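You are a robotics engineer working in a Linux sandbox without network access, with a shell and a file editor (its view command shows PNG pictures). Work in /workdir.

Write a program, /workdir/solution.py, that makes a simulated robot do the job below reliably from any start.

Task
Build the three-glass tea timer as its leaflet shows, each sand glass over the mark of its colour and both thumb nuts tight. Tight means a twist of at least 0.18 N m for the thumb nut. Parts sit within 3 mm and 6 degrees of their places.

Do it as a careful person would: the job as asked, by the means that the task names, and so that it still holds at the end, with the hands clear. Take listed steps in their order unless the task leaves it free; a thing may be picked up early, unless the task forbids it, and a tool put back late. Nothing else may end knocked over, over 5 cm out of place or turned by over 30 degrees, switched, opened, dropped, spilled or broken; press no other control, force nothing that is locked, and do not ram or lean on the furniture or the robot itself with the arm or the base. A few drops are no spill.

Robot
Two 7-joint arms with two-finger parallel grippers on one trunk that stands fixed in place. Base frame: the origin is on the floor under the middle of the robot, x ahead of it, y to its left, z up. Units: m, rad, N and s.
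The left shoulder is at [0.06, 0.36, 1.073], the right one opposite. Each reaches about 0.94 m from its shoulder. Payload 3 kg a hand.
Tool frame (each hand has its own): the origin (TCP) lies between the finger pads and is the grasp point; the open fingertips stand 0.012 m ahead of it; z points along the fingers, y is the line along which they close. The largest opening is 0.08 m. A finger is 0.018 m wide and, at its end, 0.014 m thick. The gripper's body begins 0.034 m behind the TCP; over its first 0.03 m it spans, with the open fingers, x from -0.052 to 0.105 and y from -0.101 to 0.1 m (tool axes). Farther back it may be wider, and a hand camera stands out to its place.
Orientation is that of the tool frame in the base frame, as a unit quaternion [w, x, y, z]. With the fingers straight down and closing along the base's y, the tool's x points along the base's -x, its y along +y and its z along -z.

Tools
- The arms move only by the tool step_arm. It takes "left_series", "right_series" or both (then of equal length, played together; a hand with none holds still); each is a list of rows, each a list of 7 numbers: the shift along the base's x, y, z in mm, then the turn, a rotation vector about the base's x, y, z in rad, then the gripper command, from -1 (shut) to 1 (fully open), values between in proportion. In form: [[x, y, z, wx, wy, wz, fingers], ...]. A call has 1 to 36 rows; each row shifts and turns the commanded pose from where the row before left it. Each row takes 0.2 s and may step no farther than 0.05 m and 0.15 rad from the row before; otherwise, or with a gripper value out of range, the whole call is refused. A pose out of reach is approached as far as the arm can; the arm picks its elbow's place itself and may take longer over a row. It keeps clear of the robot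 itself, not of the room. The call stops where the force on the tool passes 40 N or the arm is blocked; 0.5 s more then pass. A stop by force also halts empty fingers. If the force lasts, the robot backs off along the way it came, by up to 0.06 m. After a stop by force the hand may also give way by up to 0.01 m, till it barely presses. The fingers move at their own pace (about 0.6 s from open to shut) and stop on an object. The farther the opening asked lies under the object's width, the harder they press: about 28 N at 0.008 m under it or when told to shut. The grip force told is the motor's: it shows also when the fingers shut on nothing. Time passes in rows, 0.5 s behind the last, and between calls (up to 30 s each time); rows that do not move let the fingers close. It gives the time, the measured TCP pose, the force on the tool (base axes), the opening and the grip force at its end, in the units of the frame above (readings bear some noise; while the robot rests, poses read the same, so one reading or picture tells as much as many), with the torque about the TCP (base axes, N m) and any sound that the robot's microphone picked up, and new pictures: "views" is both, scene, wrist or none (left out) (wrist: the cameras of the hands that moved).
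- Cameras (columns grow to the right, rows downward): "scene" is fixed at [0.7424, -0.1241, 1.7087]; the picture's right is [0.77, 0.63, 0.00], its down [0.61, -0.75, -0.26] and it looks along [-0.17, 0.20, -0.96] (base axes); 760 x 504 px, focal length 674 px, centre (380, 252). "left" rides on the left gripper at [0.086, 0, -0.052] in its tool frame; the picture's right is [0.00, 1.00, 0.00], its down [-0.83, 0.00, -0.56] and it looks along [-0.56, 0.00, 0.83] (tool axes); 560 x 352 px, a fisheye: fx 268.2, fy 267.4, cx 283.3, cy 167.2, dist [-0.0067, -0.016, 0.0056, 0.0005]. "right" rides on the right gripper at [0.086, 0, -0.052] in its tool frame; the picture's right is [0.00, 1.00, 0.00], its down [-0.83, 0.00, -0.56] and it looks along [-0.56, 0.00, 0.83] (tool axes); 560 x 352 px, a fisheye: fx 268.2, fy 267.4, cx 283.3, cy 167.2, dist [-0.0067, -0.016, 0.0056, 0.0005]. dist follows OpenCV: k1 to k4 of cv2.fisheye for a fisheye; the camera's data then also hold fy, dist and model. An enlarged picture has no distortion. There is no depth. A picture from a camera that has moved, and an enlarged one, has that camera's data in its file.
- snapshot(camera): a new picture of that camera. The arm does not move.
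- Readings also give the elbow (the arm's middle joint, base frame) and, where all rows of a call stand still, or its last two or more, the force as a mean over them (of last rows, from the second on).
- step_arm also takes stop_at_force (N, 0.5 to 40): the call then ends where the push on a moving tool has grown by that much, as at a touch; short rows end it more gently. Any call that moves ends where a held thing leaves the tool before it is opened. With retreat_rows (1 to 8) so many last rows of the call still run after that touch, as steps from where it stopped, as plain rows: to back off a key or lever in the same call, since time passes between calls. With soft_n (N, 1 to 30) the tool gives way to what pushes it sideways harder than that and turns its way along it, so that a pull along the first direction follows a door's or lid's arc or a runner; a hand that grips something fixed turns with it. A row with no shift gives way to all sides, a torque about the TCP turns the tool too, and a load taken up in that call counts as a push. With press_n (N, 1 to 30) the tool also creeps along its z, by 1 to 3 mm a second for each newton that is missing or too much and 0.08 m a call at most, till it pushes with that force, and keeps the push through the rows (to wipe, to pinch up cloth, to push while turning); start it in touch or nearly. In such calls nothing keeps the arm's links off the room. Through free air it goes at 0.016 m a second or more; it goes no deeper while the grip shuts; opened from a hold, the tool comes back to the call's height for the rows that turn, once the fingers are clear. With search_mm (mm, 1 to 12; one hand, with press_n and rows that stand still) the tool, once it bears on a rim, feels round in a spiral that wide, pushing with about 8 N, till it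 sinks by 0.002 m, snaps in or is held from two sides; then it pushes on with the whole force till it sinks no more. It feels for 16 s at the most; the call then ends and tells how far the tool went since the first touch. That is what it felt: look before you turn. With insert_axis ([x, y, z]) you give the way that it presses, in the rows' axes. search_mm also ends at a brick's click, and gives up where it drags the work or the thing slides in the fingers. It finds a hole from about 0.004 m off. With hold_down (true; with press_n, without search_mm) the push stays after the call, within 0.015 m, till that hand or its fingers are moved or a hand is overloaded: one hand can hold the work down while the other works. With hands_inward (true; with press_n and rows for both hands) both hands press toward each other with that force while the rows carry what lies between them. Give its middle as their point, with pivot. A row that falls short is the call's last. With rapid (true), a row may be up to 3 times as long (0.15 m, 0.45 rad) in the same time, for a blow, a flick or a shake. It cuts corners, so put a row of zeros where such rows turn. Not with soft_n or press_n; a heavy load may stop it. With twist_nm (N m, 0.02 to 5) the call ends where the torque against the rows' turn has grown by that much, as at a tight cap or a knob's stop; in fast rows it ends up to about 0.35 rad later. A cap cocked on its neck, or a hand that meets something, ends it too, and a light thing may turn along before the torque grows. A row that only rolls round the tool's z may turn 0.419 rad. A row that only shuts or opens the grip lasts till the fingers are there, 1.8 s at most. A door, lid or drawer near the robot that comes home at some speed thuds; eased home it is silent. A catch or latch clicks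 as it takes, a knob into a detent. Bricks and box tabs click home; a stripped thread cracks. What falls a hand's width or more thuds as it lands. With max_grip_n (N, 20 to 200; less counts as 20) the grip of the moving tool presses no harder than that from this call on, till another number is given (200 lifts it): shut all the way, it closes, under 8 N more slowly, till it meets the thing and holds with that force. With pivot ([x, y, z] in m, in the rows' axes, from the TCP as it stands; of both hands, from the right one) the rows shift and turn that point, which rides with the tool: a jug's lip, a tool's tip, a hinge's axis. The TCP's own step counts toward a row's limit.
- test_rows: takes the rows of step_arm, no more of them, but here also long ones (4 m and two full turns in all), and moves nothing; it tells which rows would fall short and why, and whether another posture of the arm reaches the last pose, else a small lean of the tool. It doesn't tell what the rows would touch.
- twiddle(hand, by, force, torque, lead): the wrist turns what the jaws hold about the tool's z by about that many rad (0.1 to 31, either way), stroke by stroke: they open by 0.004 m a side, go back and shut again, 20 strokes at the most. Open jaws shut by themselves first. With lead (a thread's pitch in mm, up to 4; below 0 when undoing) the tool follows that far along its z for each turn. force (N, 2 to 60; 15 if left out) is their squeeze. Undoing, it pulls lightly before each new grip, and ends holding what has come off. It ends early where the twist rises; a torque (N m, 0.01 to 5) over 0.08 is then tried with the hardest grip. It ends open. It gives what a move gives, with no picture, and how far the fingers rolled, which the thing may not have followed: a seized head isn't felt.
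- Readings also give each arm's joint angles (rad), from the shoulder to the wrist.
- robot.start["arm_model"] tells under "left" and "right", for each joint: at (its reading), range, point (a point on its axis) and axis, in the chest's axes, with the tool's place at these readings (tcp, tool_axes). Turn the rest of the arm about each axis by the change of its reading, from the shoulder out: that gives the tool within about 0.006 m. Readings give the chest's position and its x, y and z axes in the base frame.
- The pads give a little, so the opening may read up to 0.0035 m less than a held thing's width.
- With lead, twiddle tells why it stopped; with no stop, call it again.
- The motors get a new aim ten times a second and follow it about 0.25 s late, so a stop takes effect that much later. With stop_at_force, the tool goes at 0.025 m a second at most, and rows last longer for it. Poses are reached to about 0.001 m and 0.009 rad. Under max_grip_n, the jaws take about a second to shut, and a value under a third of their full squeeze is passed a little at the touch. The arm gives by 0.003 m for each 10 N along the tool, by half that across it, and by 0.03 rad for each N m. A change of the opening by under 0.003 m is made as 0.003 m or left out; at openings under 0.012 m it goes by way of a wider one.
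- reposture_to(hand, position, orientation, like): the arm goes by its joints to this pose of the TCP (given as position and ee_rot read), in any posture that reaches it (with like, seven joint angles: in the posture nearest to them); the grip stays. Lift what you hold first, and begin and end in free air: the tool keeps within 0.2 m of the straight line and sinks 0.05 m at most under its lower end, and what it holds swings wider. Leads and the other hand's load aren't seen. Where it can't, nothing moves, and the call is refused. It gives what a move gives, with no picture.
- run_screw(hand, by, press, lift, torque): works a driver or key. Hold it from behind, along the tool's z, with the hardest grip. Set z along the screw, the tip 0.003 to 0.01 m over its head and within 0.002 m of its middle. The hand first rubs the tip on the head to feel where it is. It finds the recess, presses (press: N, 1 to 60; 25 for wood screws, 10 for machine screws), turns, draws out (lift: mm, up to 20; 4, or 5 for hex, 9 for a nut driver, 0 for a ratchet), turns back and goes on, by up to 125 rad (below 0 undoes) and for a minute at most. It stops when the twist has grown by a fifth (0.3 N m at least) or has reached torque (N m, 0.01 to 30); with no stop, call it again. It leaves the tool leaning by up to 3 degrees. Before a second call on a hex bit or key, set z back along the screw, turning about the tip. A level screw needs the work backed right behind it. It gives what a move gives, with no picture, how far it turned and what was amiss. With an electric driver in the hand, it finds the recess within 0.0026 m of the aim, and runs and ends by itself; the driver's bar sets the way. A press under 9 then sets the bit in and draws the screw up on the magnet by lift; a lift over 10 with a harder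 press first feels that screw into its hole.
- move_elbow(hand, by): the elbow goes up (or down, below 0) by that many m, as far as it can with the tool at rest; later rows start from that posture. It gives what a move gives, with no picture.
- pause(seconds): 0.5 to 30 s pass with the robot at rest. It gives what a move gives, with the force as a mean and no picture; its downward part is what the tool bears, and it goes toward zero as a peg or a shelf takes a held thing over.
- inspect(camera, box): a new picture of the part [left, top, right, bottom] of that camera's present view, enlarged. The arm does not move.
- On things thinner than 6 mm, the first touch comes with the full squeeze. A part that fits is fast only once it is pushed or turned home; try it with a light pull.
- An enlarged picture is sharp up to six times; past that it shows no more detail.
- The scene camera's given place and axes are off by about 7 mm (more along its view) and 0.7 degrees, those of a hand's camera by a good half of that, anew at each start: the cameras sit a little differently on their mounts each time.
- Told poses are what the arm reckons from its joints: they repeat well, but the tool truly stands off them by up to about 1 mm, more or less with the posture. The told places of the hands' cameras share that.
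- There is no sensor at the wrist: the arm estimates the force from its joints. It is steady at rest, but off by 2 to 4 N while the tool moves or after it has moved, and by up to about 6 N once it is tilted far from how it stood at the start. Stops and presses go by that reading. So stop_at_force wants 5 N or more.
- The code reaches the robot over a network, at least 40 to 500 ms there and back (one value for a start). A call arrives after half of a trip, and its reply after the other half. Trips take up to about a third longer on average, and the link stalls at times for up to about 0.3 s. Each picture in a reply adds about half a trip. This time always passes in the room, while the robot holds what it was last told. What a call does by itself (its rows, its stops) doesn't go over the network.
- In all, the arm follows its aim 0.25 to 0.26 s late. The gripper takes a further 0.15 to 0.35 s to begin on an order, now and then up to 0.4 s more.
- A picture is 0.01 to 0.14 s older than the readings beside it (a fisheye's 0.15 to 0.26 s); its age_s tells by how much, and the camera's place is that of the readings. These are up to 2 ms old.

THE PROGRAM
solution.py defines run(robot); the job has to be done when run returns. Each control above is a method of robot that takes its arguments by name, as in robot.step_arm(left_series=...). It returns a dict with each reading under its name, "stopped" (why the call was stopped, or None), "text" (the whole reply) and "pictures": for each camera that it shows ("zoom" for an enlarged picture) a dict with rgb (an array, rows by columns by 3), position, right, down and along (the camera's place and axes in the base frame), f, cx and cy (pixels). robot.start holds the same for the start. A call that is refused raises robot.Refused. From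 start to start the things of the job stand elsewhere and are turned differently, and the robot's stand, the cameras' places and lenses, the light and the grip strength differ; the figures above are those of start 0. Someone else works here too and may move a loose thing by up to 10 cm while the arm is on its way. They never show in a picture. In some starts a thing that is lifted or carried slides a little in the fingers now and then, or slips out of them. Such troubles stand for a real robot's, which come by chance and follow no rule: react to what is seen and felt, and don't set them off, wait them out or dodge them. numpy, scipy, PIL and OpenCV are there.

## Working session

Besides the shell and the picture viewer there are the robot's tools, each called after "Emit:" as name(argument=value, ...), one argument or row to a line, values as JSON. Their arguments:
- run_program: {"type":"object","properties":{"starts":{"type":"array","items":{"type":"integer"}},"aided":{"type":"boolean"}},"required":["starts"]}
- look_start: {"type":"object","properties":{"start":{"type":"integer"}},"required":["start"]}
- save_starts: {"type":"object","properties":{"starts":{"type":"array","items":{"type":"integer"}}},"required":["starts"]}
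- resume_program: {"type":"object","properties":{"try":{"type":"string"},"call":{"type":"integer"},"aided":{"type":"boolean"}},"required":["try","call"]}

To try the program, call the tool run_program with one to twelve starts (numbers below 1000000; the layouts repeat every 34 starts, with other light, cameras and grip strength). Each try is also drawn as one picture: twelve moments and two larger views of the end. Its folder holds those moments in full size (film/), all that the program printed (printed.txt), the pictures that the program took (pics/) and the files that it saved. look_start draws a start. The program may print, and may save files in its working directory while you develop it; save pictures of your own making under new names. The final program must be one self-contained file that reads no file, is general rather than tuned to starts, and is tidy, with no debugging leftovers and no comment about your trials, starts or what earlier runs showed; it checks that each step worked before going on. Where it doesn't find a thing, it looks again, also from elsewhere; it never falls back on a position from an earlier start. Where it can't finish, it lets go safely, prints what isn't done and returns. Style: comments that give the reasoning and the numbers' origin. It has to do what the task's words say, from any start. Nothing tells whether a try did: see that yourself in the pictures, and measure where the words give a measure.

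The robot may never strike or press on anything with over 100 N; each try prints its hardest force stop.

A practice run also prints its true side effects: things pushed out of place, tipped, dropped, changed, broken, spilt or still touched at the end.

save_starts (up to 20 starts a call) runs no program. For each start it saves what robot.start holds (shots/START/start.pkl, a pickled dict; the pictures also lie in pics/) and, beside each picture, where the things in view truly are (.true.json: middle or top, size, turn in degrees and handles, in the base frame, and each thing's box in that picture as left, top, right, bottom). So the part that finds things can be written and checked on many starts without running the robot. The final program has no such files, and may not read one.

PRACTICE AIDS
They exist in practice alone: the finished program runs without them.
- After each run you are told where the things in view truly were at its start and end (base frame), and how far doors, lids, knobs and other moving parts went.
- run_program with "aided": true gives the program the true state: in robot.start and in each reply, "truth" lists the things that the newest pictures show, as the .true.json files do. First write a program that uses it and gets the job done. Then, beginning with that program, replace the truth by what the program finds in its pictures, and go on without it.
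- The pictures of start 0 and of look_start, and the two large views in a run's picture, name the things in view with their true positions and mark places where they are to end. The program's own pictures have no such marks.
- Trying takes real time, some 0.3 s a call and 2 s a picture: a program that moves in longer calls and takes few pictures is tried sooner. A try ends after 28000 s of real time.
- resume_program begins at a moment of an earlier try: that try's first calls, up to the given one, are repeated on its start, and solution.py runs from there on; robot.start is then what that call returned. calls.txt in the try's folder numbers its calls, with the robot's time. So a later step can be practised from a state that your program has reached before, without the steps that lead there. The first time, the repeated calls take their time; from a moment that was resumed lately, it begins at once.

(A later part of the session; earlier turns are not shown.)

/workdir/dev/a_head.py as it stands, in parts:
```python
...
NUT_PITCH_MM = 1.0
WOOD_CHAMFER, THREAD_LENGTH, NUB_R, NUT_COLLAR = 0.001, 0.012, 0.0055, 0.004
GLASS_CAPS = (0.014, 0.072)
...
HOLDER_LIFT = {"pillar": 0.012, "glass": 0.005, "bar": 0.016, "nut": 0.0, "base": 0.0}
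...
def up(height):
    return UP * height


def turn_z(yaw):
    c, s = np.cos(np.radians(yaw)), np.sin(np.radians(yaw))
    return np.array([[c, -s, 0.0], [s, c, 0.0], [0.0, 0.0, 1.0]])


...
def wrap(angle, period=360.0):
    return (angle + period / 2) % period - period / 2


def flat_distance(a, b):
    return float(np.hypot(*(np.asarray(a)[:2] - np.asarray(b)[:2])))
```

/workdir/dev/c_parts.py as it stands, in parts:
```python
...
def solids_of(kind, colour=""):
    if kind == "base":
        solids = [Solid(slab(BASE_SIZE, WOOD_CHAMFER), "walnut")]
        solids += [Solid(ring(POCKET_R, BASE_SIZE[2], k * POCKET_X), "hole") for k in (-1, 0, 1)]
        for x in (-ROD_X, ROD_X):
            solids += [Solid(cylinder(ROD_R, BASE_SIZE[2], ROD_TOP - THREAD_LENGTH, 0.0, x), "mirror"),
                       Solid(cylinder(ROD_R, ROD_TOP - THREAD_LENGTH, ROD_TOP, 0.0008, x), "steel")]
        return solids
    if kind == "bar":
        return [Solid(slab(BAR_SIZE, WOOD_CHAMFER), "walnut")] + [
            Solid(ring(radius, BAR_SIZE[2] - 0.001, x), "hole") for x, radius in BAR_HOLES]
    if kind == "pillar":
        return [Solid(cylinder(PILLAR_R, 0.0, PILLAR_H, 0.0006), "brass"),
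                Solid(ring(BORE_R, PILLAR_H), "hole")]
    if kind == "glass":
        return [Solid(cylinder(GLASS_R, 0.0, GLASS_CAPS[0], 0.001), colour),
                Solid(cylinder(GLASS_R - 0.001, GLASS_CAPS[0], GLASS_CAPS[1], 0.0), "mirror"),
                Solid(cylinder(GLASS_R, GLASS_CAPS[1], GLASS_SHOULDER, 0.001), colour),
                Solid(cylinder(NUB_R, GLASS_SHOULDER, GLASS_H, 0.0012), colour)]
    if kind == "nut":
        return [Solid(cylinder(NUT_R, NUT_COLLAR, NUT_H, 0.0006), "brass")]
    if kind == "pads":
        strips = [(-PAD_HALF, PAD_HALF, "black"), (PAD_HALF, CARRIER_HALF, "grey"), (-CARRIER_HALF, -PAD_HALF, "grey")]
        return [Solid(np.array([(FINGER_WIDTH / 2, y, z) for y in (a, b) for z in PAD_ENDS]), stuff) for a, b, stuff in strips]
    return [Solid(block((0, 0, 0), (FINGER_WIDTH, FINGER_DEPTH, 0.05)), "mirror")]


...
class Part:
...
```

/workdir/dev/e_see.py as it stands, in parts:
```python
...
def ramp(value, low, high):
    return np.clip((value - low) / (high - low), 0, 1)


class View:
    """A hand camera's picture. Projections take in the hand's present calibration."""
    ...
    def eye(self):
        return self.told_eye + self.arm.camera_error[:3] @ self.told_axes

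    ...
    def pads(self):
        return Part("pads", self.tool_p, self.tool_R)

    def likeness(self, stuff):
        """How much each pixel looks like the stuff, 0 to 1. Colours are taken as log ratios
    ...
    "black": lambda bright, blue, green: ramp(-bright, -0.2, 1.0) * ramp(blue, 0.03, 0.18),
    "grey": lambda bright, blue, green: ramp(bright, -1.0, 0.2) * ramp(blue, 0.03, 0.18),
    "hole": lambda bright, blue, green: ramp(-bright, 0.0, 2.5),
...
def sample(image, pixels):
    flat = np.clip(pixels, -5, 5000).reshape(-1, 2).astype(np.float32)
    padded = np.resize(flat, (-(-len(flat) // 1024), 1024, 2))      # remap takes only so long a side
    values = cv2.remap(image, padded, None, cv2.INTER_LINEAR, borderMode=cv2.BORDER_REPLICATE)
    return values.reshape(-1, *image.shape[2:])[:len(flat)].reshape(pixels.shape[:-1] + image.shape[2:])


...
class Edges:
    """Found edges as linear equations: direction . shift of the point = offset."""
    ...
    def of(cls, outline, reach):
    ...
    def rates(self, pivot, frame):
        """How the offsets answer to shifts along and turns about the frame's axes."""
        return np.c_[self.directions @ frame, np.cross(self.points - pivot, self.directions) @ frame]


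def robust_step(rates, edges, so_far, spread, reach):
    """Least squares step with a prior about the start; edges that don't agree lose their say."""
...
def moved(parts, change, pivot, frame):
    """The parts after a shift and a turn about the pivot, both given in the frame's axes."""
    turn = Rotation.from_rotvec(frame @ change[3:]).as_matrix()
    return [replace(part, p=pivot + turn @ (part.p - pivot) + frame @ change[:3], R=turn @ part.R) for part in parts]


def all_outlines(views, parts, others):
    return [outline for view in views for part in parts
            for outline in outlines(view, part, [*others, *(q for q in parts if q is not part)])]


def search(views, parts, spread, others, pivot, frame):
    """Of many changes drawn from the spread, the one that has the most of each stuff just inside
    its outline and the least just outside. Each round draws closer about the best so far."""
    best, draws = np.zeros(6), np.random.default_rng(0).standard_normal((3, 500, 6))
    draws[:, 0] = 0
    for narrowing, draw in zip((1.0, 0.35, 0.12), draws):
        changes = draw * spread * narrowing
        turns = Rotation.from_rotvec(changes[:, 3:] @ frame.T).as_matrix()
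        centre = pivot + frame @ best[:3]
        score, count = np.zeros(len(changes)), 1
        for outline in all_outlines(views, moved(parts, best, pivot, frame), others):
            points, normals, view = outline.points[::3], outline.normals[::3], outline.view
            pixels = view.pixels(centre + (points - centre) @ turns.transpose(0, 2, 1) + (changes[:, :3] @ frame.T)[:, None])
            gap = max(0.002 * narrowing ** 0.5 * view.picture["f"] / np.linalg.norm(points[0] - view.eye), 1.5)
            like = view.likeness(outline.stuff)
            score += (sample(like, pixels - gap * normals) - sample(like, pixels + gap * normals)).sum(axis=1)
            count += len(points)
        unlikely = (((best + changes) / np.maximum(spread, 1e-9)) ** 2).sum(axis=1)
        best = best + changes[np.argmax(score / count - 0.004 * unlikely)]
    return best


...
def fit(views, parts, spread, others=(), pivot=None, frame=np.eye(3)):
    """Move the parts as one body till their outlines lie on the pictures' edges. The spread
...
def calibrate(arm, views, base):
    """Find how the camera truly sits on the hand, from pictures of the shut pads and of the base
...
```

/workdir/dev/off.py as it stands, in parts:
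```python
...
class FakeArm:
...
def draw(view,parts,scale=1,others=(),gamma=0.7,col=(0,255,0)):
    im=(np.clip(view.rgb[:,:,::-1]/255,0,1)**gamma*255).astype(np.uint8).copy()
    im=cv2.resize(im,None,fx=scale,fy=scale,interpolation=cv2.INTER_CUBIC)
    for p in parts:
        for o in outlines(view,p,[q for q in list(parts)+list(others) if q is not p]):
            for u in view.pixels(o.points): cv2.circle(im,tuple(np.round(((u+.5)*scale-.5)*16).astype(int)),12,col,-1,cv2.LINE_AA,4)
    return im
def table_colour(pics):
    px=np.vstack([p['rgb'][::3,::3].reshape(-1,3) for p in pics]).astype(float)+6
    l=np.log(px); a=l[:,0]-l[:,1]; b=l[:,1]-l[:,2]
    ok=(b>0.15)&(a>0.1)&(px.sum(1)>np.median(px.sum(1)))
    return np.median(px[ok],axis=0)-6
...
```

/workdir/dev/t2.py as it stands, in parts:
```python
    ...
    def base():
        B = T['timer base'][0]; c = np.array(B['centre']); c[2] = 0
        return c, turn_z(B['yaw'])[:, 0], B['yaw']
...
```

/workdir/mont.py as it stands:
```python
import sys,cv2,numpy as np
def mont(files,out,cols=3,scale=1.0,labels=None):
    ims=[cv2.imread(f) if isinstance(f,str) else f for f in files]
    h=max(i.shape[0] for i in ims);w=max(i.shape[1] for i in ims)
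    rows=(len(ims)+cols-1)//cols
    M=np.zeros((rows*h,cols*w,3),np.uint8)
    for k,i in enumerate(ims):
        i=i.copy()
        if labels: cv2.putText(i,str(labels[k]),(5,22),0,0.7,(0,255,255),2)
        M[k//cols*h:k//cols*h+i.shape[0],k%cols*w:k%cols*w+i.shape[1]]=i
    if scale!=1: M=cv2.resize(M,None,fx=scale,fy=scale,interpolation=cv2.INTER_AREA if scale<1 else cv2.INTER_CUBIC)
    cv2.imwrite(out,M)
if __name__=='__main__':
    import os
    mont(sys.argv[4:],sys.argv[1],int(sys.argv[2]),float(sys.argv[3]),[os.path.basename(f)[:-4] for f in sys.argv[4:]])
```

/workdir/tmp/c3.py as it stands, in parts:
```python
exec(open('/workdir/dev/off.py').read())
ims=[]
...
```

Emit:
run_program(
  starts=[34,37,41,46,52,56,57,62,66,67],
  aided=true,
)

```text
start 34: the program ran to its end; ended at 116 s after 84 calls; force stops 0; side effects: none; picture: runs/015_start34/film.png
truly, at the start (base frame, m): timer base middle [0.623, 0.018, 0.793], turned -87.0 degrees; green sand glass middle [0.46, -0.039, 0.787], turned 0.0 degrees; yellow sand glass middle [0.328, -0.038, 0.787], turned 0.0 degrees; red sand glass middle [0.394, -0.038, 0.787], turned 0.0 degrees; timer pillar middle [0.768, 0.15, 0.787], turned 16.0 degrees; timer pillar middle [0.835, 0.169, 0.787], turned 16.0 degrees; timer top bar middle [0.441, 0.078, 0.751], turned -8.0 degrees; thumb nut middle [0.587, 0.211, 0.738], turned 86.0 degrees; thumb nut middle [0.523, -0.06, 0.738], turned -147.0 degrees; leaflet middle [0.592, 0.36, 0.863], turned 5.0 degrees; sand glass rack middle [0.394, -0.038, 0.738], turned 0.0 degrees; ribbed rest middle [0.441, 0.078, 0.738], turned -8.0 degrees; peg board middle [0.801, 0.159, 0.747], turned 16.0 degrees
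truly, at the end (base frame, m): timer base middle [0.623, 0.018, 0.793], turned -87.0 degrees; green sand glass middle [0.46, -0.039, 0.787], turned 0.0 degrees; yellow sand glass middle [0.328, -0.038, 0.787], turned 0.0 degrees; red sand glass middle [0.394, -0.038, 0.787], turned 0.0 degrees; timer pillar middle [0.768, 0.15, 0.787], turned 16.0 degrees; timer pillar middle [0.835, 0.169, 0.787], turned 16.0 degrees; timer top bar middle [0.441, 0.078, 0.751], turned -8.0 degrees; thumb nut middle [0.587, 0.211, 0.738], turned 86.0 degrees; thumb nut middle [0.523, -0.06, 0.738], turned -147.0 degrees; sand glass rack middle [0.394, -0.038, 0.738], turned 0.0 degrees; ribbed rest middle [0.441, 0.078, 0.738], turned -8.0 degrees; peg board middle [0.801, 0.159, 0.747], turned 16.0 degrees; leaflet middle [0.592, 0.36, 0.863], turned 5.0 degrees; small tea syrup bottle middle [0.92, 0.102, 0.79], turned 0.0 degrees

start 37: the program ran to its end; ended at 114 s after 84 calls; force stops 0; side effects: none; picture: runs/015_start37/film.png
truly, at the start (base frame, m): timer base middle [0.44, 0.155, 0.793], turned 3.0 degrees; green sand glass middle [0.466, -0.075, 0.787], turned -2.0 degrees; yellow sand glass middle [0.334, -0.07, 0.787], turned -2.0 degrees; red sand glass middle [0.4, -0.072, 0.787], turned -2.0 degrees; timer pillar middle [0.726, 0.07, 0.787], turned -18.0 degrees; timer pillar middle [0.793, 0.048, 0.787], turned -18.0 degrees; timer top bar middle [0.344, 0.045, 0.751], turned -22.0 degrees; thumb nut middle [0.405, -0.139, 0.738], turned 33.0 degrees; thumb nut middle [0.626, -0.011, 0.738], turned -174.0 degrees; leaflet middle [0.649, 0.319, 0.863], turned -2.0 degrees; sand glass rack middle [0.4, -0.072, 0.738], turned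 -2.0 degrees; peg board middle [0.76, 0.059, 0.747], turned -18.0 degrees; small tea syrup bottle middle [0.92, 0.052, 0.79], turned 0.0 degrees
truly, at the end (base frame, m): timer base middle [0.44, 0.155, 0.793], turned 3.0 degrees; green sand glass middle [0.466, -0.075, 0.787], turned -2.0 degrees; yellow sand glass middle [0.334, -0.07, 0.787], turned -2.0 degrees; red sand glass middle [0.4, -0.072, 0.787], turned -2.0 degrees; timer pillar middle [0.726, 0.07, 0.787], turned -18.0 degrees; timer pillar middle [0.793, 0.048, 0.787], turned -18.0 degrees; timer top bar middle [0.344, 0.045, 0.751], turned -22.0 degrees; thumb nut middle [0.405, -0.139, 0.738], turned 33.0 degrees; thumb nut middle [0.626, -0.011, 0.738], turned -174.0 degrees; sand glass rack middle [0.4, -0.072, 0.738], turned -2.0 degrees; ribbed rest middle [0.344, 0.045, 0.738], turned -22.0 degrees; peg board middle [0.76, 0.059, 0.747], turned -18.0 degrees

start 41: the program ran to its end; ended at 108 s after 78 calls; force stops 0; side effects: none; picture: runs/015_start41/film.png
truly, at the start (base frame, m): timer base middle [0.613, 0.114, 0.793], turned 166.0 degrees; green sand glass middle [0.511, -0.001, 0.787], turned -9.0 degrees; yellow sand glass middle [0.38, 0.02, 0.787], turned -9.0 degrees; red sand glass middle [0.446, 0.009, 0.787], turned -9.0 degrees; timer pillar middle [0.779, 0.085, 0.787], turned -21.0 degrees; timer pillar middle [0.845, 0.061, 0.787], turned -21.0 degrees; timer top bar middle [0.408, 0.204, 0.751], turned -19.0 degrees; thumb nut middle [0.637, 0.23, 0.738], turned 100.0 degrees; thumb nut middle [0.76, 0.214, 0.738], turned 164.0 degrees; leaflet middle [0.602, 0.448, 0.863], turned -15.0 degrees; sand glass rack middle [0.446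, 0.009, 0.738], turned -9.0 degrees; ribbed rest middle [0.408, 0.204, 0.738], turned -19.0 degrees; peg board middle [0.812, 0.073, 0.747], turned -21.0 degrees
truly, at the end (base frame, m): timer base middle [0.613, 0.114, 0.793], turned 166.0 degrees; green sand glass middle [0.511, -0.001, 0.787], turned -9.0 degrees; yellow sand glass middle [0.38, 0.02, 0.787], turned -9.0 degrees; red sand glass middle [0.446, 0.009, 0.787], turned -9.0 degrees; timer pillar middle [0.779, 0.085, 0.787], turned -21.0 degrees; timer pillar middle [0.845, 0.061, 0.787], turned -21.0 degrees; timer top bar middle [0.408, 0.204, 0.751], turned -19.0 degrees; thumb nut middle [0.637, 0.23, 0.738], turned 100.0 degrees; thumb nut middle [0.76, 0.214, 0.738], turned 164.0 degrees; ribbed rest middle [0.408, 0.204, 0.738], turned -19.0 degrees; leaflet middle [0.602, 0.448, 0.863], turned -15.0 degrees; sand glass rack middle [0.446, 0.009, 0.738], turned -9.0 degrees; peg board middle [0.812, 0.073, 0.747], turned -21.0 degrees; small tea syrup bottle middle [0.97, 0.152, 0.79], turned 0.0 degrees

start 46: the program ran to its end; ended at 114 s after 84 calls; force stops 0; side effects: none; picture: runs/015_start46/film.png
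truly, at the start (base frame, m): timer base middle [0.788, -0.012, 0.793], turned 99.0 degrees; green sand glass middle [0.627, 0.223, 0.787], turned -82.0 degrees; yellow sand glass middle [0.609, 0.354, 0.787], turned -82.0 degrees; red sand glass middle [0.618, 0.288, 0.787], turned -82.0 degrees; timer pillar middle [0.677, -0.027, 0.787], turned -109.0 degrees; timer pillar middle [0.654, -0.093, 0.787], turned -109.0 degrees; timer top bar middle [0.735, 0.267, 0.751], turned -98.0 degrees; thumb nut middle [0.686, 0.042, 0.738], turned 120.0 degrees; thumb nut middle [0.632, -0.226, 0.738], turned 46.0 degrees; small hibiscus syrup bottle middle [0.662, -0.3, 0.79], turned -90.0 degrees; sand glass rack middle [0.618, 0.288, 0.738], turned -82.0 degrees; small tea syrup bottle middle [0.752, -0.22, 0.79], turned -90.0 degrees; small mint syrup bottle middle [0.792, -0.3, 0.79], turned -90.0 degrees; ribbed rest middle [0.735, 0.267, 0.738], turned -98.0 degrees; peg board middle [0.665, -0.06, 0.747], turned -109.0 degrees; syrup holder middle [0.862, -0.47, 0.748], turned -90.0 degrees
truly, at the end (base frame, m): timer base middle [0.788, -0.012, 0.793], turned 99.0 degrees; green sand glass middle [0.627, 0.223, 0.787], turned -82.0 degrees; yellow sand glass middle [0.609, 0.354, 0.787], turned -82.0 degrees; red sand glass middle [0.618, 0.288, 0.787], turned -82.0 degrees; timer pillar middle [0.677, -0.027, 0.787], turned -109.0 degrees; timer pillar middle [0.654, -0.093, 0.787], turned -109.0 degrees; timer top bar middle [0.735, 0.267, 0.751], turned -98.0 degrees; thumb nut middle [0.686, 0.042, 0.738], turned 120.0 degrees; thumb nut middle [0.632, -0.226, 0.738], turned 46.0 degrees; small hibiscus syrup bottle middle [0.662, -0.3, 0.79], turned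 -90.0 degrees; small tea syrup bottle middle [0.752, -0.22, 0.79], turned -90.0 degrees; small mint syrup bottle middle [0.792, -0.3, 0.79], turned -90.0 degrees; peg board middle [0.665, -0.06, 0.747], turned -109.0 degrees; syrup holder middle [0.862, -0.47, 0.748], turned -90.0 degrees

start 52: the program ran to its end; ended at 150 s after 84 calls; force stops 0; side effects: none; picture: runs/015_start52/film.png
truly, at the start (base frame, m): timer base middle [0.64, 0.038, 0.793], turned 12.0 degrees; green sand glass middle [0.485, -0.098, 0.787], turned -4.0 degrees; yellow sand glass middle [0.353, -0.089, 0.787], turned -4.0 degrees; red sand glass middle [0.419, -0.093, 0.787], turned -4.0 degrees; timer pillar middle [0.823, 0.12, 0.787], turned -3.0 degrees; timer pillar middle [0.893, 0.116, 0.787], turned -3.0 degrees; timer top bar middle [0.389, 0.097, 0.751], turned 24.0 degrees; thumb nut middle [0.771, -0.041, 0.738], turned 15.0 degrees; thumb nut middle [0.623, 0.117, 0.738], turned 56.0 degrees; leaflet middle [0.689, 0.31, 0.863], turned 10.0 degrees; sand glass rack middle [0.419, -0.093, 0.738], turned -4.0 degrees; ribbed rest middle [0.389, 0.097, 0.738], turned 24.0 degrees; peg board middle [0.858, 0.118, 0.747], turned -3.0 degrees; small tea syrup bottle middle [0.97, 0.052, 0.79], turned 0.0 degrees
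truly, at the end (base frame, m): timer base middle [0.64, 0.038, 0.793], turned 12.0 degrees; green sand glass middle [0.485, -0.098, 0.787], turned -4.0 degrees; yellow sand glass middle [0.353, -0.089, 0.787], turned -4.0 degrees; red sand glass middle [0.419, -0.093, 0.787], turned -4.0 degrees; timer pillar middle [0.823, 0.12, 0.787], turned -3.0 degrees; timer pillar middle [0.893, 0.116, 0.787], turned -3.0 degrees; timer top bar middle [0.389, 0.097, 0.751], turned 24.0 degrees; thumb nut middle [0.771, -0.041, 0.738], turned 15.0 degrees; thumb nut middle [0.623, 0.117, 0.738], turned 56.0 degrees; leaflet middle [0.689, 0.31, 0.863], turned 10.0 degrees; ribbed rest middle [0.389, 0.097, 0.738], turned 24.0 degrees; peg board middle [0.858, 0.118, 0.747], turned -3.0 degrees; sand glass rack middle [0.419, -0.093, 0.738], turned -4.0 degrees; small tea syrup bottle middle [0.97, 0.052, 0.79], turned 0.0 degrees; small mint syrup bottle middle [1.05, 0.092, 0.79], turned 0.0 degrees

start 56: the program ran to its end; ended at 123 s after 84 calls; force stops 0; side effects: none; picture: runs/015_start56/film.png
truly, at the start (base frame, m): timer base middle [0.765, 0.065, 0.793], turned -168.0 degrees; green sand glass middle [0.548, -0.089, 0.787], turned -4.0 degrees; yellow sand glass middle [0.416, -0.08, 0.787], turned -4.0 degrees; red sand glass middle [0.482, -0.085, 0.787], turned -4.0 degrees; timer pillar middle [0.841, -0.043, 0.787], turned -23.0 degrees; timer pillar middle [0.905, -0.071, 0.787], turned -23.0 degrees; timer top bar middle [0.467, 0.081, 0.751], turned -32.0 degrees; thumb nut middle [0.608, 0.044, 0.738], turned 84.0 degrees; thumb nut middle [0.69, -0.052, 0.738], turned -54.0 degrees; leaflet middle [0.741, 0.287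, 0.863], turned 2.0 degrees; sand glass rack middle [0.482, -0.085, 0.738], turned -4.0 degrees; ribbed rest middle [0.467, 0.081, 0.738], turned -32.0 degrees; peg board middle [0.873, -0.057, 0.747], turned -23.0 degrees
truly, at the end (base frame, m): timer base middle [0.765, 0.065, 0.793], turned -168.0 degrees; green sand glass middle [0.548, -0.089, 0.787], turned -4.0 degrees; yellow sand glass middle [0.416, -0.08, 0.787], turned -4.0 degrees; red sand glass middle [0.482, -0.085, 0.787], turned -4.0 degrees; timer pillar middle [0.841, -0.043, 0.787], turned -23.0 degrees; timer pillar middle [0.905, -0.071, 0.787], turned -23.0 degrees; timer top bar middle [0.467, 0.081, 0.751], turned -32.0 degrees; thumb nut middle [0.608, 0.044, 0.738], turned 84.0 degrees; thumb nut middle [0.69, -0.052, 0.738], turned -54.0 degrees; ribbed rest middle [0.467, 0.081, 0.738], turned -32.0 degrees; sand glass rack middle [0.482, -0.085, 0.738], turned -4.0 degrees; leaflet middle [0.741, 0.287, 0.863], turned 2.0 degrees; peg board middle [0.873, -0.057, 0.747], turned -23.0 degrees; small tea syrup bottle middle [1.02, 0.052, 0.79], turned 0.0 degrees

start 57: the program ran to its end; ended at 126 s after 84 calls; force stops 0; side effects: none; picture: runs/015_start57/film.png
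truly, at the start (base frame, m): timer base middle [0.372, 0.096, 0.793], turned -168.0 degrees; green sand glass middle [0.546, -0.09, 0.787], turned 0.0 degrees; yellow sand glass middle [0.414, -0.091, 0.787], turned 0.0 degrees; red sand glass middle [0.48, -0.09, 0.787], turned 0.0 degrees; timer pillar middle [0.689, 0.005, 0.787], turned -9.0 degrees; timer pillar middle [0.758, -0.007, 0.787], turned -9.0 degrees; timer top bar middle [0.352, -0.014, 0.751], turned 0.0 degrees; thumb nut middle [0.605, 0.01, 0.738], turned 163.0 degrees; thumb nut middle [0.832, -0.052, 0.738], turned -54.0 degrees; leaflet middle [0.644, 0.284, 0.863], turned 4.0 degrees; sand glass rack middle [0.48, -0.09, 0.738], turned 0.0 degrees; peg board middle [0.724, -0.001, 0.747], turned -9.0 degrees; ribbed rest middle [0.352, -0.014, 0.738], turned 0.0 degrees
truly, at the end (base frame, m): timer base middle [0.372, 0.096, 0.793], turned -168.0 degrees; green sand glass middle [0.546, -0.09, 0.787], turned 0.0 degrees; yellow sand glass middle [0.414, -0.091, 0.787], turned 0.0 degrees; red sand glass middle [0.48, -0.09, 0.787], turned 0.0 degrees; timer pillar middle [0.689, 0.005, 0.787], turned -9.0 degrees; timer pillar middle [0.758, -0.007, 0.787], turned -9.0 degrees; timer top bar middle [0.352, -0.014, 0.751], turned 0.0 degrees; thumb nut middle [0.605, 0.01, 0.738], turned 163.0 degrees; thumb nut middle [0.832, -0.052, 0.738], turned -54.0 degrees; peg board middle [0.724, -0.001, 0.747], turned -9.0 degrees; sand glass rack middle [0.48, -0.09, 0.738], turned 0.0 degrees; leaflet middle [0.644, 0.284, 0.863], turned 4.0 degrees; ribbed rest middle [0.352, -0.014, 0.738], turned 0.0 degrees; small tea syrup bottle middle [0.92, 0.052, 0.79], turned 0.0 degrees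; small hibiscus syrup bottle middle [1.0, -0.038, 0.79], turned 0.0 degrees; small mint syrup bottle middle [1.0, 0.092, 0.79], turned 0.0 degrees

start 62: the program ran to its end; ended at 137 s after 84 calls; force stops 0; side effects: none; picture: runs/015_start62/film.png
truly, at the start (base frame, m): timer base middle [0.766, 0.128, 0.793], turned -91.0 degrees; green sand glass middle [0.63, 0.207, 0.787], turned -86.0 degrees; yellow sand glass middle [0.62, 0.338, 0.787], turned -86.0 degrees; red sand glass middle [0.625, 0.272, 0.787], turned -86.0 degrees; timer pillar middle [0.701, -0.06, 0.787], turned -126.0 degrees; timer pillar middle [0.66, -0.117, 0.787], turned -126.0 degrees; timer top bar middle [0.751, 0.355, 0.751], turned -89.0 degrees; thumb nut middle [0.587, 0.139, 0.738], turned 73.0 degrees; thumb nut middle [0.607, -0.228, 0.738], turned 96.0 degrees; small hibiscus syrup bottle middle [0.662, -0.3, 0.79], turned -90.0 degrees; small tea syrup bottle middle [0.752, -0.22, 0.79], turned -90.0 degrees; peg board middle [0.68, -0.088, 0.747], turned -126.0 degrees; small mint syrup bottle middle [0.792, -0.3, 0.79], turned -90.0 degrees; sand glass rack middle [0.625, 0.272, 0.738], turned -86.0 degrees; ribbed rest middle [0.751, 0.355, 0.738], turned -89.0 degrees; syrup holder middle [0.862, -0.47, 0.748], turned -90.0 degrees
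truly, at the end (base frame, m): timer base middle [0.766, 0.128, 0.793], turned -91.0 degrees; green sand glass middle [0.63, 0.207, 0.787], turned -86.0 degrees; yellow sand glass middle [0.62, 0.338, 0.787], turned -86.0 degrees; red sand glass middle [0.625, 0.272, 0.787], turned -86.0 degrees; timer pillar middle [0.701, -0.06, 0.787], turned -126.0 degrees; timer pillar middle [0.66, -0.117, 0.787], turned -126.0 degrees; timer top bar middle [0.751, 0.355, 0.751], turned -89.0 degrees; thumb nut middle [0.587, 0.139, 0.738], turned 73.0 degrees; thumb nut middle [0.607, -0.228, 0.738], turned 96.0 degrees; small hibiscus syrup bottle middle [0.662, -0.3, 0.79], turned -90.0 degrees; small tea syrup bottle middle [0.752, -0.22, 0.79], turned -90.0 degrees; peg board middle [0.68, -0.088, 0.747], turned -126.0 degrees; small mint syrup bottle middle [0.792, -0.3, 0.79], turned -90.0 degrees; syrup holder middle [0.862, -0.47, 0.748], turned -90.0 degrees

start 66: the program ran to its end; ended at 136 s after 84 calls; force stops 0; side effects: none; picture: runs/015_start66/film.png
truly, at the start (base frame, m): timer base middle [0.635, 0.066, 0.793], turned -53.0 degrees; green sand glass middle [0.508, -0.049, 0.787], turned 1.0 degrees; yellow sand glass middle [0.376, -0.053, 0.787], turned 1.0 degrees; red sand glass middle [0.442, -0.051, 0.787], turned 1.0 degrees; timer pillar middle [0.82, -0.022, 0.787], turned 27.0 degrees; timer pillar middle [0.883, 0.01, 0.787], turned 27.0 degrees; timer top bar middle [0.447, 0.146, 0.751], turned -17.0 degrees; thumb nut middle [0.744, 0.195, 0.738], turned 111.0 degrees; thumb nut middle [0.689, 0.207, 0.738], turned -166.0 degrees; ribbed rest middle [0.447, 0.146, 0.738], turned -17.0 degrees;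 sand glass rack middle [0.442, -0.051, 0.738], turned 1.0 degrees; leaflet middle [0.757, 0.371, 0.863], turned 3.0 degrees
truly, at the end (base frame, m): timer base middle [0.635, 0.066, 0.793], turned -53.0 degrees; green sand glass middle [0.508, -0.049, 0.787], turned 1.0 degrees; yellow sand glass middle [0.376, -0.053, 0.787], turned 1.0 degrees; red sand glass middle [0.442, -0.051, 0.787], turned 1.0 degrees; timer pillar middle [0.82, -0.022, 0.787], turned 27.0 degrees; timer pillar middle [0.883, 0.01, 0.787], turned 27.0 degrees; timer top bar middle [0.447, 0.146, 0.751], turned -17.0 degrees; thumb nut middle [0.744, 0.195, 0.738], turned 111.0 degrees; thumb nut middle [0.689, 0.207, 0.738], turned -166.0 degrees; ribbed rest middle [0.447, 0.146, 0.738], turned -17.0 degrees; leaflet middle [0.757, 0.371, 0.863], turned 3.0 degrees; sand glass rack middle [0.442, -0.051, 0.738], turned 1.0 degrees; peg board middle [0.851, -0.006, 0.747], turned 27.0 degrees; small tea syrup bottle middle [0.97, 0.102, 0.79], turned 0.0 degrees; small mint syrup bottle middle [1.05, 0.142, 0.79], turned 0.0 degrees

start 67: the program ran to its end; ended at 139 s after 84 calls; force stops 0; side effects: none; picture: runs/015_start67/film.png
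truly, at the start (base frame, m): timer base middle [0.787, 0.08, 0.793], turned 157.0 degrees; green sand glass middle [0.529, -0.098, 0.787], turned -8.0 degrees; yellow sand glass middle [0.398, -0.08, 0.787], turned -8.0 degrees; red sand glass middle [0.464, -0.089, 0.787], turned -8.0 degrees; timer pillar middle [0.683, -0.02, 0.787], turned -3.0 degrees; timer pillar middle [0.753, -0.024, 0.787], turned -3.0 degrees; timer top bar middle [0.442, 0.082, 0.751], turned 0.0 degrees; thumb nut middle [0.618, 0.012, 0.738], turned 34.0 degrees; thumb nut middle [0.717, -0.091, 0.738], turned 66.0 degrees; leaflet middle [0.641, 0.283, 0.863], turned -7.0 degrees; sand glass rack middle [0.464, -0.089, 0.738], turned -8.0 degrees; peg board middle [0.718, -0.022, 0.747], turned -3.0 degrees; ribbed rest middle [0.442, 0.082, 0.738], turned 0.0 degrees; small tea syrup bottle middle [0.92, 0.052, 0.79], turned 0.0 degrees
truly, at the end (base frame, m): timer base middle [0.787, 0.08, 0.793], turned 157.0 degrees; green sand glass middle [0.529, -0.098, 0.787], turned -8.0 degrees; yellow sand glass middle [0.398, -0.08, 0.787], turned -8.0 degrees; red sand glass middle [0.464, -0.089, 0.787], turned -8.0 degrees; timer pillar middle [0.683, -0.02, 0.787], turned -3.0 degrees; timer pillar middle [0.753, -0.024, 0.787], turned -3.0 degrees; timer top bar middle [0.442, 0.082, 0.751], turned 0.0 degrees; thumb nut middle [0.618, 0.012, 0.738], turned 34.0 degrees; thumb nut middle [0.717, -0.091, 0.738], turned 66.0 degrees; peg board middle [0.718, -0.022, 0.747], turned -3.0 degrees; sand glass rack middle [0.464, -0.089, 0.738], turned -8.0 degrees; ribbed rest middle [0.442, 0.082, 0.738], turned 0.0 degrees; leaflet middle [0.641, 0.283, 0.863], turned -7.0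 degrees; small tea syrup bottle middle [0.92, 0.052, 0.79], turned 0.0 degrees; small hibiscus syrup bottle middle [1.0, -0.038, 0.79], turned 0.0 degrees; small mint syrup bottle middle [1.0, 0.092, 0.79], turned 0.0 degrees
```

```bash
cd /workdir && cat >> dev/off.py <<'E'
S15=[34,37,41,46,52,56,57,62,66,67]
def truth_parts(T):
    K={'timer base':('base',''),'timer pillar':('pillar',''),'timer top bar':('bar',''),'thumb nut':('nut',''),'red sand glass':('glass','red'),'green sand glass':('glass','green'),'yellow sand glass':('glass','yellow')}
    out=[]
    for t in T:
        if t['name'] in K:
            k,c=K[t['name']]; p=Part(k,np.array([*t['centre'][:2],0.73+HOLDER_LIFT[k]]),turn_z(t['yaw']),c)
            if not any(q.name==p.name and flat_distance(q.p,p.p)<0.01 for q in out): out.append(p)
    return out
def load15(s,cal=True):
    d=pickle.load(open(f'/workdir/runs/015_start{s}/data.pkl','rb'))
    arms={h:FakeArm(h) for h in ('left','right')}; V={}
    for h,a in arms.items(): a.table_colour=table_colour([v['pic'] for v in d['views'] if v['hand']==h and v['tag']=='survey'])
    for v in d['views']:
        a=arms[v['hand']]; a.w=v['st'][v['hand']+'_width']; V.setdefault((v['tag'],v['hand']),[]).append(View(a,v['pic']))
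    f=f'/workdir/tmp/cal{s}.pkl'
    if cal and os.path.exists(f):
        for h,e in pickle.load(open(f,'rb')).items(): arms[h].camera_error=e
    return d['truth'],truth_parts(d['truth']),arms,V
E
cat > tmp/c2.py <<'E'
exec(open('/workdir/dev/off.py').read())
for s in S15:
    T,P,arms,V=load15(s,False); base=[p for p in P if p.kind=='base'][0]; o=''
    for h,a in arms.items():
        b,q=calibrate(a,V['fingers',h]+V['calib',h],replace(base,p=base.p+[0.006,-0.005,0.008],R=turn_z(3)@base.R))
        o+=f'{h[0]} {((b.p-base.p)*1000).round(1)} {wrap(b.yaw-base.yaw):.1f} q {q:.2f} cam {(a.camera_error[:3]*1000).round(1)} {np.degrees(a.camera_error[3:]).round(2)} | '
    print(s,o); pickle.dump({h:a.camera_error for h,a in arms.items()},open(f'tmp/cal{s}.pkl','wb'))
E
python3 tmp/c2.py
```

```text
34 l [ 0.1 -0.4  0.3] 0.4 q 0.84 cam [ 2.3 -0.7  1.3] [-0.28 -0.17 -0.24] | r [-0.8  0.3 -0.6] 0.4 q 0.83 cam [-1.1  3.5 -5.5] [0.17 0.35 0.15] | 
37 l [0.4 0.  1.1] 0.6 q 0.81 cam [ 4.6  0.1 -2.9] [ 0.32 -0.36 -0.04] | r [-1.4 -0.7 -0.1] 1.0 q 0.71 cam [0.8 2.7 7.9] [0.4  0.25 0.17] | 
41 l [0.7 1.  0. ] 0.2 q 0.86 cam [-0.8  0.5 -3.9] [ 0.05 -0.06  0.09] | r [-0.5 -0.4 -0.1] 0.3 q 0.84 cam [ 2.9 -1.3  6.1] [ 0.31 -0.1  -0.15] | 
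46 l [-1.  -0.7  0.7] 0.0 q 0.82 cam [-1.6  0.6 -4.2] [-0.23 -0.19  0.08] | r [ 11.7  -4.2 -12.9] -0.0 q 0.39 cam [ 3.6  3.1 11.2] [1.43 0.74 0.32] | 
52 l [ 0.2 -0.8  1.3] -0.1 q 0.83 cam [ -1.4  -3.2 -10. ] [-0.19 -0.26  0.11] | r [-0.   0.6  0.6] -0.2 q 0.77 cam [-0.7 -4.   3.1] [-0.4  -0.1   0.16] | 
56 l [ 0.2 -1.3  0.9] -0.3 q 0.83 cam [ 0.8  4.4 -2.2] [-0.08 -0.32  0.11] | r [-0.4  0.3 -1.9] -0.6 q 0.80 cam [0.7 2.8 0.3] [-0.09  0.16  0.22] | 
57 l [ 1.  -0.3  0.1] -0.1 q 0.77 cam [ 2.6 -2.1  6.6] [ 0.37 -0.25  0.08] | r [ 0.3 -0.8 -1.1] -0.1 q 0.74 cam [ 2.4  2.6 -3.4] [0.15 0.44 0.07] | 
62 l [1.  0.4 0.8] -0.1 q 0.78 cam [-2.3  4.6 -6.9] [ 0.15 -0.17  0.05] | r [-0.6  0.6 -0.6] -0.1 q 0.82 cam [ 1.4 -0.7 -3.5] [0.12 0.05 0.1 ] | 
66 l [-0.5  1.2 -0.4] -0.9 q 0.85 cam [ 1.1 -0.9  4.2] [ 0.   -0.39 -0.34] | r [ 0.9 -1.3  0.2] -0.2 q 0.81 cam [-0.2 -0.2  1.6] [ 0.48 -0.03  0.21] | 
67 l [-0.9  0.1  0.1] 0.5 q 0.87 cam [ 0.4 -2.2  4. ] [ 0.68 -0.21  0.09] | r [ 0.   0.3 -0.2] 0.6 q 0.84 cam [-1.2 -3.4  6.8] [-0.11 -0.12 -0.13] | 
```

```bash
cd /workdir && cat > tmp/c4.py <<'E'
exec(open('/workdir/dev/off.py').read())
T,P,arms,V=load15(46,False); base=[p for p in P if p.kind=='base'][0]; a=arms['right']
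v=V['fingers','right'][0]
[pads],q=fit([v],[v.pads()],(5,5,5,0,0,0)); print(q,v.told_axes@(v.tool_p-pads.p))
ims=[draw(v,[pads]),cv2.cvtColor((v.likeness('black')*255).astype(np.uint8),8),cv2.cvtColor((v.likeness('grey')*255).astype(np.uint8),8)]
a.camera_error[:3]=v.told_axes@(v.tool_p-pads.p)
ims+=[draw(w,[base]) for w in V['calib','right']]
mont(ims,'tmp/m1.png',4,0.55)
E
python3 tmp/c4.py
```

```text
0.634055756074001 [0.0038 0.004  0.0127]
```

View /workdir/tmp/m1.png

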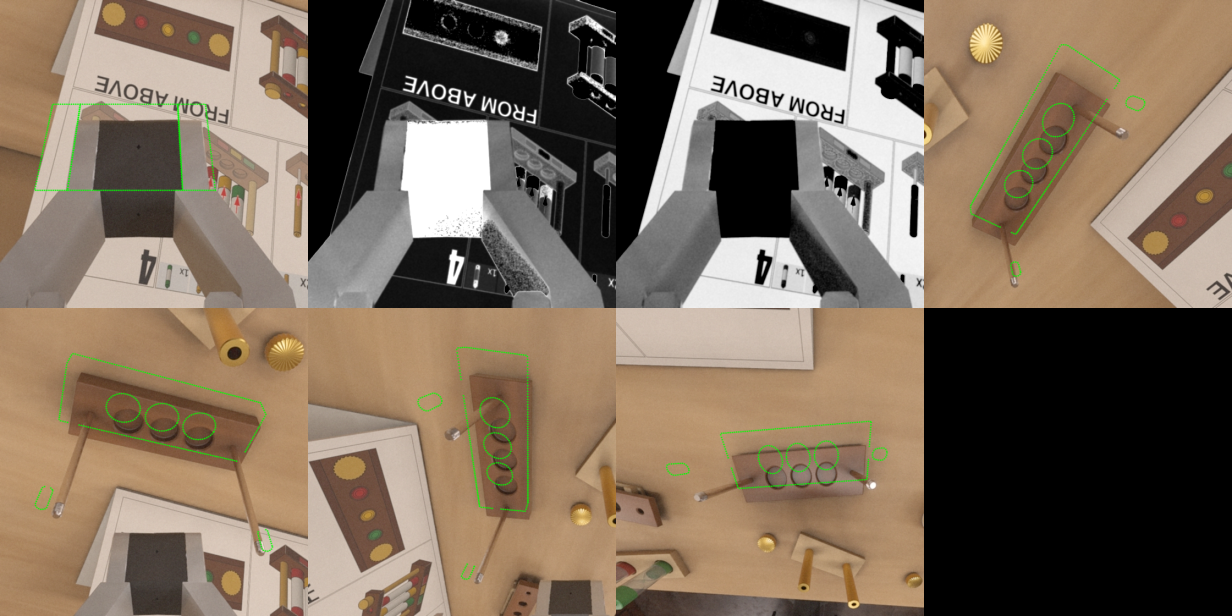

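```bash
cd /workdir && python3 - <<'E'
s=open('dev/e_see.py').read()
s=s.replace('score += (sample(like, pixels - gap * normals) - sample(like, pixels + gap * normals)).sum(axis=1)','score += np.maximum(sample(like, pixels - gap * normals) - sample(like, pixels + gap * normals), 0).sum(axis=1)')
s=s.replace('ramp(bright, -1.0, 0.2) * ramp(blue, 0.03, 0.18)','ramp(bright, -0.9, -0.2) * ramp(blue, 0.03, 0.18)')
open('dev/e_see.py','w').write(s)
s=open('dev/a_head.py').read()
s=s.replace('0.0055, 0.004','0.0055, 0.0')
open('dev/a_head.py','w').write(s)
E
cat > tmp/c2.py <<'E'
exec(open('/workdir/dev/off.py').read())
rng=np.random.default_rng(1)
for s in S15:
    T,P,arms,V=load15(s,False); base=[p for p in P if p.kind=='base'][0]; o=''
    for h,a in arms.items():
        for k in range(3):
            b,q=calibrate(a,V['fingers',h]+V['calib',h],replace(base,p=base.p+rng.normal(size=3)*0.007,R=turn_z(rng.normal()*3)@base.R))
            o+=f' {np.linalg.norm(b.p-base.p)*1000:.1f}/{q:.2f}'
        o+=' |'
    print(s,o); pickle.dump({h:a.camera_error for h,a in arms.items()},open(f'tmp/cal{s}.pkl','wb'))
E
python3 tmp/c2.py
cat > tmp/c5.py <<'E'
exec(open('/workdir/dev/off.py').read())
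ims=[]
for s in (34,57):
    T,P,arms,V=load15(s)
    for n in ('pillar','red glass','bar','nut'):
        vs=V[n,'right']; part=min([p for p in P if p.name==n],key=lambda p:flat_distance(p.p,(0.06,-0.36)))
        [f],q=fit(vs,[part],(5,5,1,0,0,2),others=[p for p in P if p is not part])
        print(s,n,((f.p-part.p)*1000).round(1),round(q,2))
        ims.append(draw(vs[s==57],[f]))
mont(ims,'tmp/m1.png',4,0.7)
E
python3 tmp/c5.py
```

```text
34  0.6/0.85 0.6/0.85 0.6/0.85 | 1.0/0.83 1.0/0.83 1.0/0.83 |
37  31.3/0.51 1.1/0.81 1.1/0.81 | 1.6/0.70 1.6/0.70 1.6/0.70 |
41  1.2/0.86 1.2/0.86 1.2/0.86 | 0.6/0.84 0.6/0.84 0.6/0.84 |
46  1.3/0.82 1.3/0.82 1.3/0.82 | 24.9/0.28 19.2/0.39 18.6/0.38 |
52  1.6/0.83 1.6/0.83 1.6/0.83 | 0.8/0.77 0.8/0.77 0.8/0.76 |
56  1.5/0.83 1.5/0.83 1.5/0.83 | 2.0/0.80 2.0/0.79 2.0/0.80 |
57  1.1/0.77 1.1/0.77 1.1/0.77 | 1.3/0.74 1.3/0.74 1.3/0.74 |
62  1.3/0.78 1.3/0.78 1.3/0.78 | 1.1/0.82 1.1/0.82 1.1/0.82 |
66  30.6/0.55 1.4/0.85 1.4/0.85 | 1.6/0.81 1.6/0.81 1.6/0.81 |
67  0.9/0.87 0.9/0.87 0.9/0.87 | 0.4/0.84 0.4/0.84 0.4/0.84 |
34 pillar [-0.9  0.  -1.2] 0.94
34 red glass [-0.3 -0.6  0. ] 0.65
34 bar [-0.8 -0.2 -0.3] 0.82
34 nut [-1.2  0.  -0.6] 0.68
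57 pillar [ 0.3 -0.8 -1. ] 0.95
57 red glass [-0.2 -0.6  0.1] 0.62
57 bar [-0.5 -0.2 -0.9] 0.88
57 nut [-0.1 -0.7 -0.8] 0.68
```

View /workdir/tmp/m1.png

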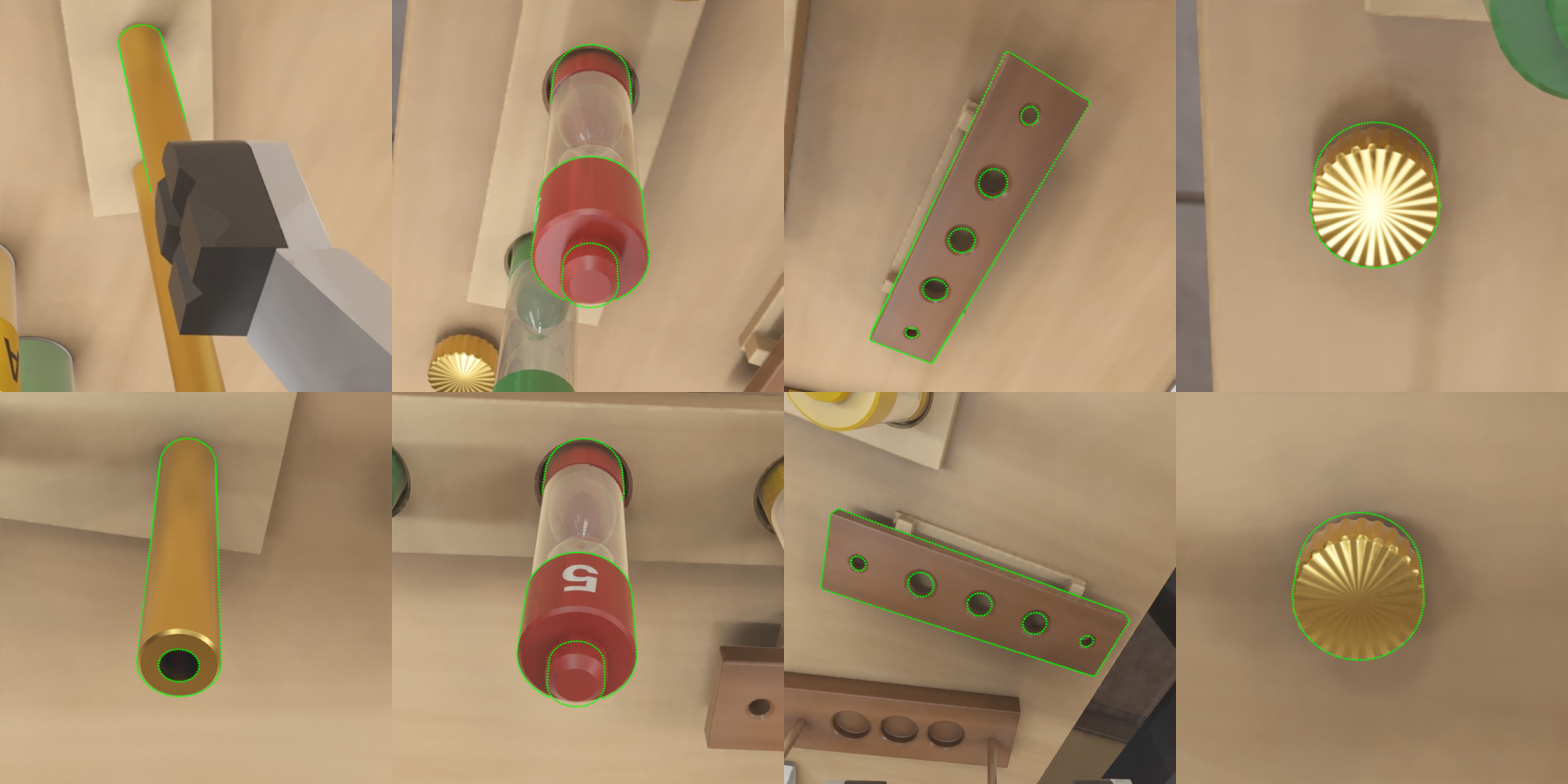

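```bash
cd /workdir && python3 - <<'E'
s=open('dev/e_see.py').read()
s=s.replace('''standard_normal((3, 500, 6))''','''standard_normal((5, 400, 6))''').replace('zip((1.0, 0.35, 0.12), draws)','zip((1.0, 0.8, 0.45, 0.25, 0.12), draws)')
s=s.replace('''            gap = max(0.002 * narrowing ** 0.5 * view.picture["f"] / np.linalg.norm(points[0] - view.eye), 1.5)''','''            gap = max(tolerance * view.picture["f"] / np.linalg.norm(points[0] - view.eye), 1.5)''')
s=s.replace('''        centre = pivot + frame @ best[:3]
''','''        centre, tolerance = pivot + frame @ best[:3], np.clip(0.6 * narrowing * spread[:3].max(), 0.0007, 0.004)
''')
open('dev/e_see.py','w').write(s)
E
python3 tmp/c2.py
cat > tmp/c6.py <<'E'
exec(open('/workdir/dev/off.py').read())
# shape measurement: joint LSQ on pose per part + global shape constants by numeric differences
data=[]
for s in S15:
    if s in(46,): continue
    T,P,arms,V=load15(s); base=[p for p in P if p.kind=='base'][0]
    b,q=calibrate(arms['right'],V['fingers','right']+V['calib','right'],base)
    for n in ('pillar','red glass','yellow glass','bar','nut'):
        if (n,'right') not in V: continue
        vs=V[n,'right']; part=min([p for p in P if p.name==n],key=lambda p:flat_distance(p.p,(0.06,-0.36))); part=replace(part,p=part.p+up(b.p[2]-0.73))
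        oth=[p for p in P if flat_distance(p.p,part.p)>0.005]
        [f],q=fit(vs,[part],(5,5,0,0,0,2),others=oth); data.append((vs,f,oth))
    data.append((V['calib','right'],b,[]))
def cost(kind):
    solids_of.cache_clear(); c=0;n=0
    for i,(vs,f,oth) in enumerate(data):
        if f.kind!=kind: continue
        sp=np.array([.003,.003,.0004,0,0,.02])
        for k in range(2):
            E=[Edges.of(o,0.002) for o in all_outlines(vs,[f],oth)]
            st=robust_step([e.rates(f.p,np.eye(3)) for e in E],E,np.zeros(6),sp,0.002)
            if k==0: [f]=moved([f],st,f.p,np.eye(3))
        for e in E:
            m=e.weights/e.weights.max().clip(1)>0.1
            c+=(e.lengths*m*np.exp(-0.5*(e.offsets/0.0004)**2)).sum(); n+=e.lengths.sum()
    return c/n
def scan(kind,name,vals,idx=None):
    g=globals(); old=g[name]; r=[]
    def put(v):
        if idx is None: g[name]=v
        elif callable(idx): g[name]=idx(v)
        else: t=list(old); t[idx]=v; g[name]=tuple(t)
    for v in vals: put(v/1000); r.append(cost(kind))
    put(vals[int(np.argmax(r))]/1000); print(name,idx if not callable(idx) else '',dict(zip(vals,np.round(r,3).tolist())),flush=True)
scan('glass','GLASS_SHOULDER',[92,93,94,95,96,97]); scan('glass','GLASS_CAPS',[68,70,71,72,73,74],1); scan('glass','GLASS_R',[11.6,11.8,12,12.2]); scan('glass','NUB_R',[4.5,5,5.5]); scan('glass','GLASS_H',[103,104,105,106]);scan('glass','GLASS_SHOULDER',[93,94,94.5,95,96])
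scan('pillar','PILLAR_R',[7.1,7.2,7.3,7.4,7.5]); scan('pillar','BORE_R',[3.4,3.7,4,4.3])
scan('nut','NUT_R',[12.8,13.1,13.3,13.5]); scan('nut','NUT_COLLAR',[0,1,2,3,4]); scan('nut','NUT_H',[15,16,17])
scan('base','POCKET_R',[13,13.5,14,14.5]); scan('base','WOOD_CHAMFER',[0.01,0.5,1,1.5]); scan('base','THREAD_LENGTH',[8,10,12,14,16]);scan('bar','WOOD_CHAMFER',[0.01,0.5,1,1.5])
E
python3 tmp/c6.py
```

```text
34  0.6/0.85 0.6/0.85 0.6/0.85 | 1.0/0.83 1.0/0.83 1.0/0.83 |
37  1.1/0.81 1.1/0.81 1.1/0.81 | 1.6/0.70 1.6/0.69 1.6/0.70 |
41  1.2/0.86 1.2/0.86 1.2/0.86 | 0.6/0.84 0.6/0.84 0.6/0.84 |
46  1.3/0.82 1.3/0.82 1.3/0.82 | 19.1/0.39 19.1/0.38 6.4/0.27 |
52  1.6/0.83 1.6/0.83 1.6/0.83 | 0.8/0.77 0.9/0.77 0.8/0.77 |
56  1.5/0.83 1.6/0.83 1.5/0.83 | 2.0/0.80 2.0/0.80 2.0/0.79 |
57  1.1/0.77 1.1/0.77 1.1/0.77 | 1.3/0.74 1.3/0.74 1.3/0.74 |
62  1.3/0.78 1.3/0.78 1.3/0.78 | 1.1/0.82 1.1/0.82 1.1/0.82 |
66  1.4/0.85 1.4/0.85 1.4/0.85 | 1.6/0.81 1.6/0.81 1.6/0.81 |
67  0.9/0.87 0.9/0.87 0.9/0.87 | 0.4/0.84 0.4/0.84 0.4/0.84 |
GLASS_SHOULDER None {92: 0.424, 93: 0.438, 94: 0.465, 95: 0.519, 96: 0.524, 97: 0.484}
GLASS_CAPS 1 {68: 0.397, 70: 0.411, 71: 0.449, 72: 0.524, 73: 0.556, 74: 0.523}
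GLASS_R None {11.6: 0.445, 11.8: 0.514, 12: 0.556, 12.2: 0.526}
NUB_R None {4.5: 0.559, 5: 0.556, 5.5: 0.556}
GLASS_H None {103: 0.535, 104: 0.542, 105: 0.559, 106: 0.547}
GLASS_SHOULDER None {93: 0.43, 94: 0.45, 94.5: 0.472, 95: 0.506, 96: 0.559}
PILLAR_R None {7.1: 0.695, 7.2: 0.788, 7.3: 0.866, 7.4: 0.916, 7.5: 0.925}
BORE_R None {3.4: 0.922, 3.7: 0.921, 4: 0.894, 4.3: 0.86}
NUT_R None {12.8: 0.58, 13.1: 0.582, 13.3: 0.558, 13.5: 0.53}
NUT_COLLAR None {0: 0.582, 1: 0.634, 2: 0.694, 3: 0.708, 4: 0.653}
NUT_H None {15: 0.628, 16: 0.708, 17: 0.696}
POCKET_R None {13: 0.531, 13.5: 0.601, 14: 0.67, 14.5: 0.536}
WOOD_CHAMFER None {0.01: 0.62, 0.5: 0.66, 1: 0.67, 1.5: 0.647}
THREAD_LENGTH None {8: 0.684, 10: 0.678, 12: 0.67, 14: 0.666, 16: 0.662}
WOOD_CHAMFER None {0.01: 0.585, 0.5: 0.634, 1: 0.65, 1.5: 0.629}
```

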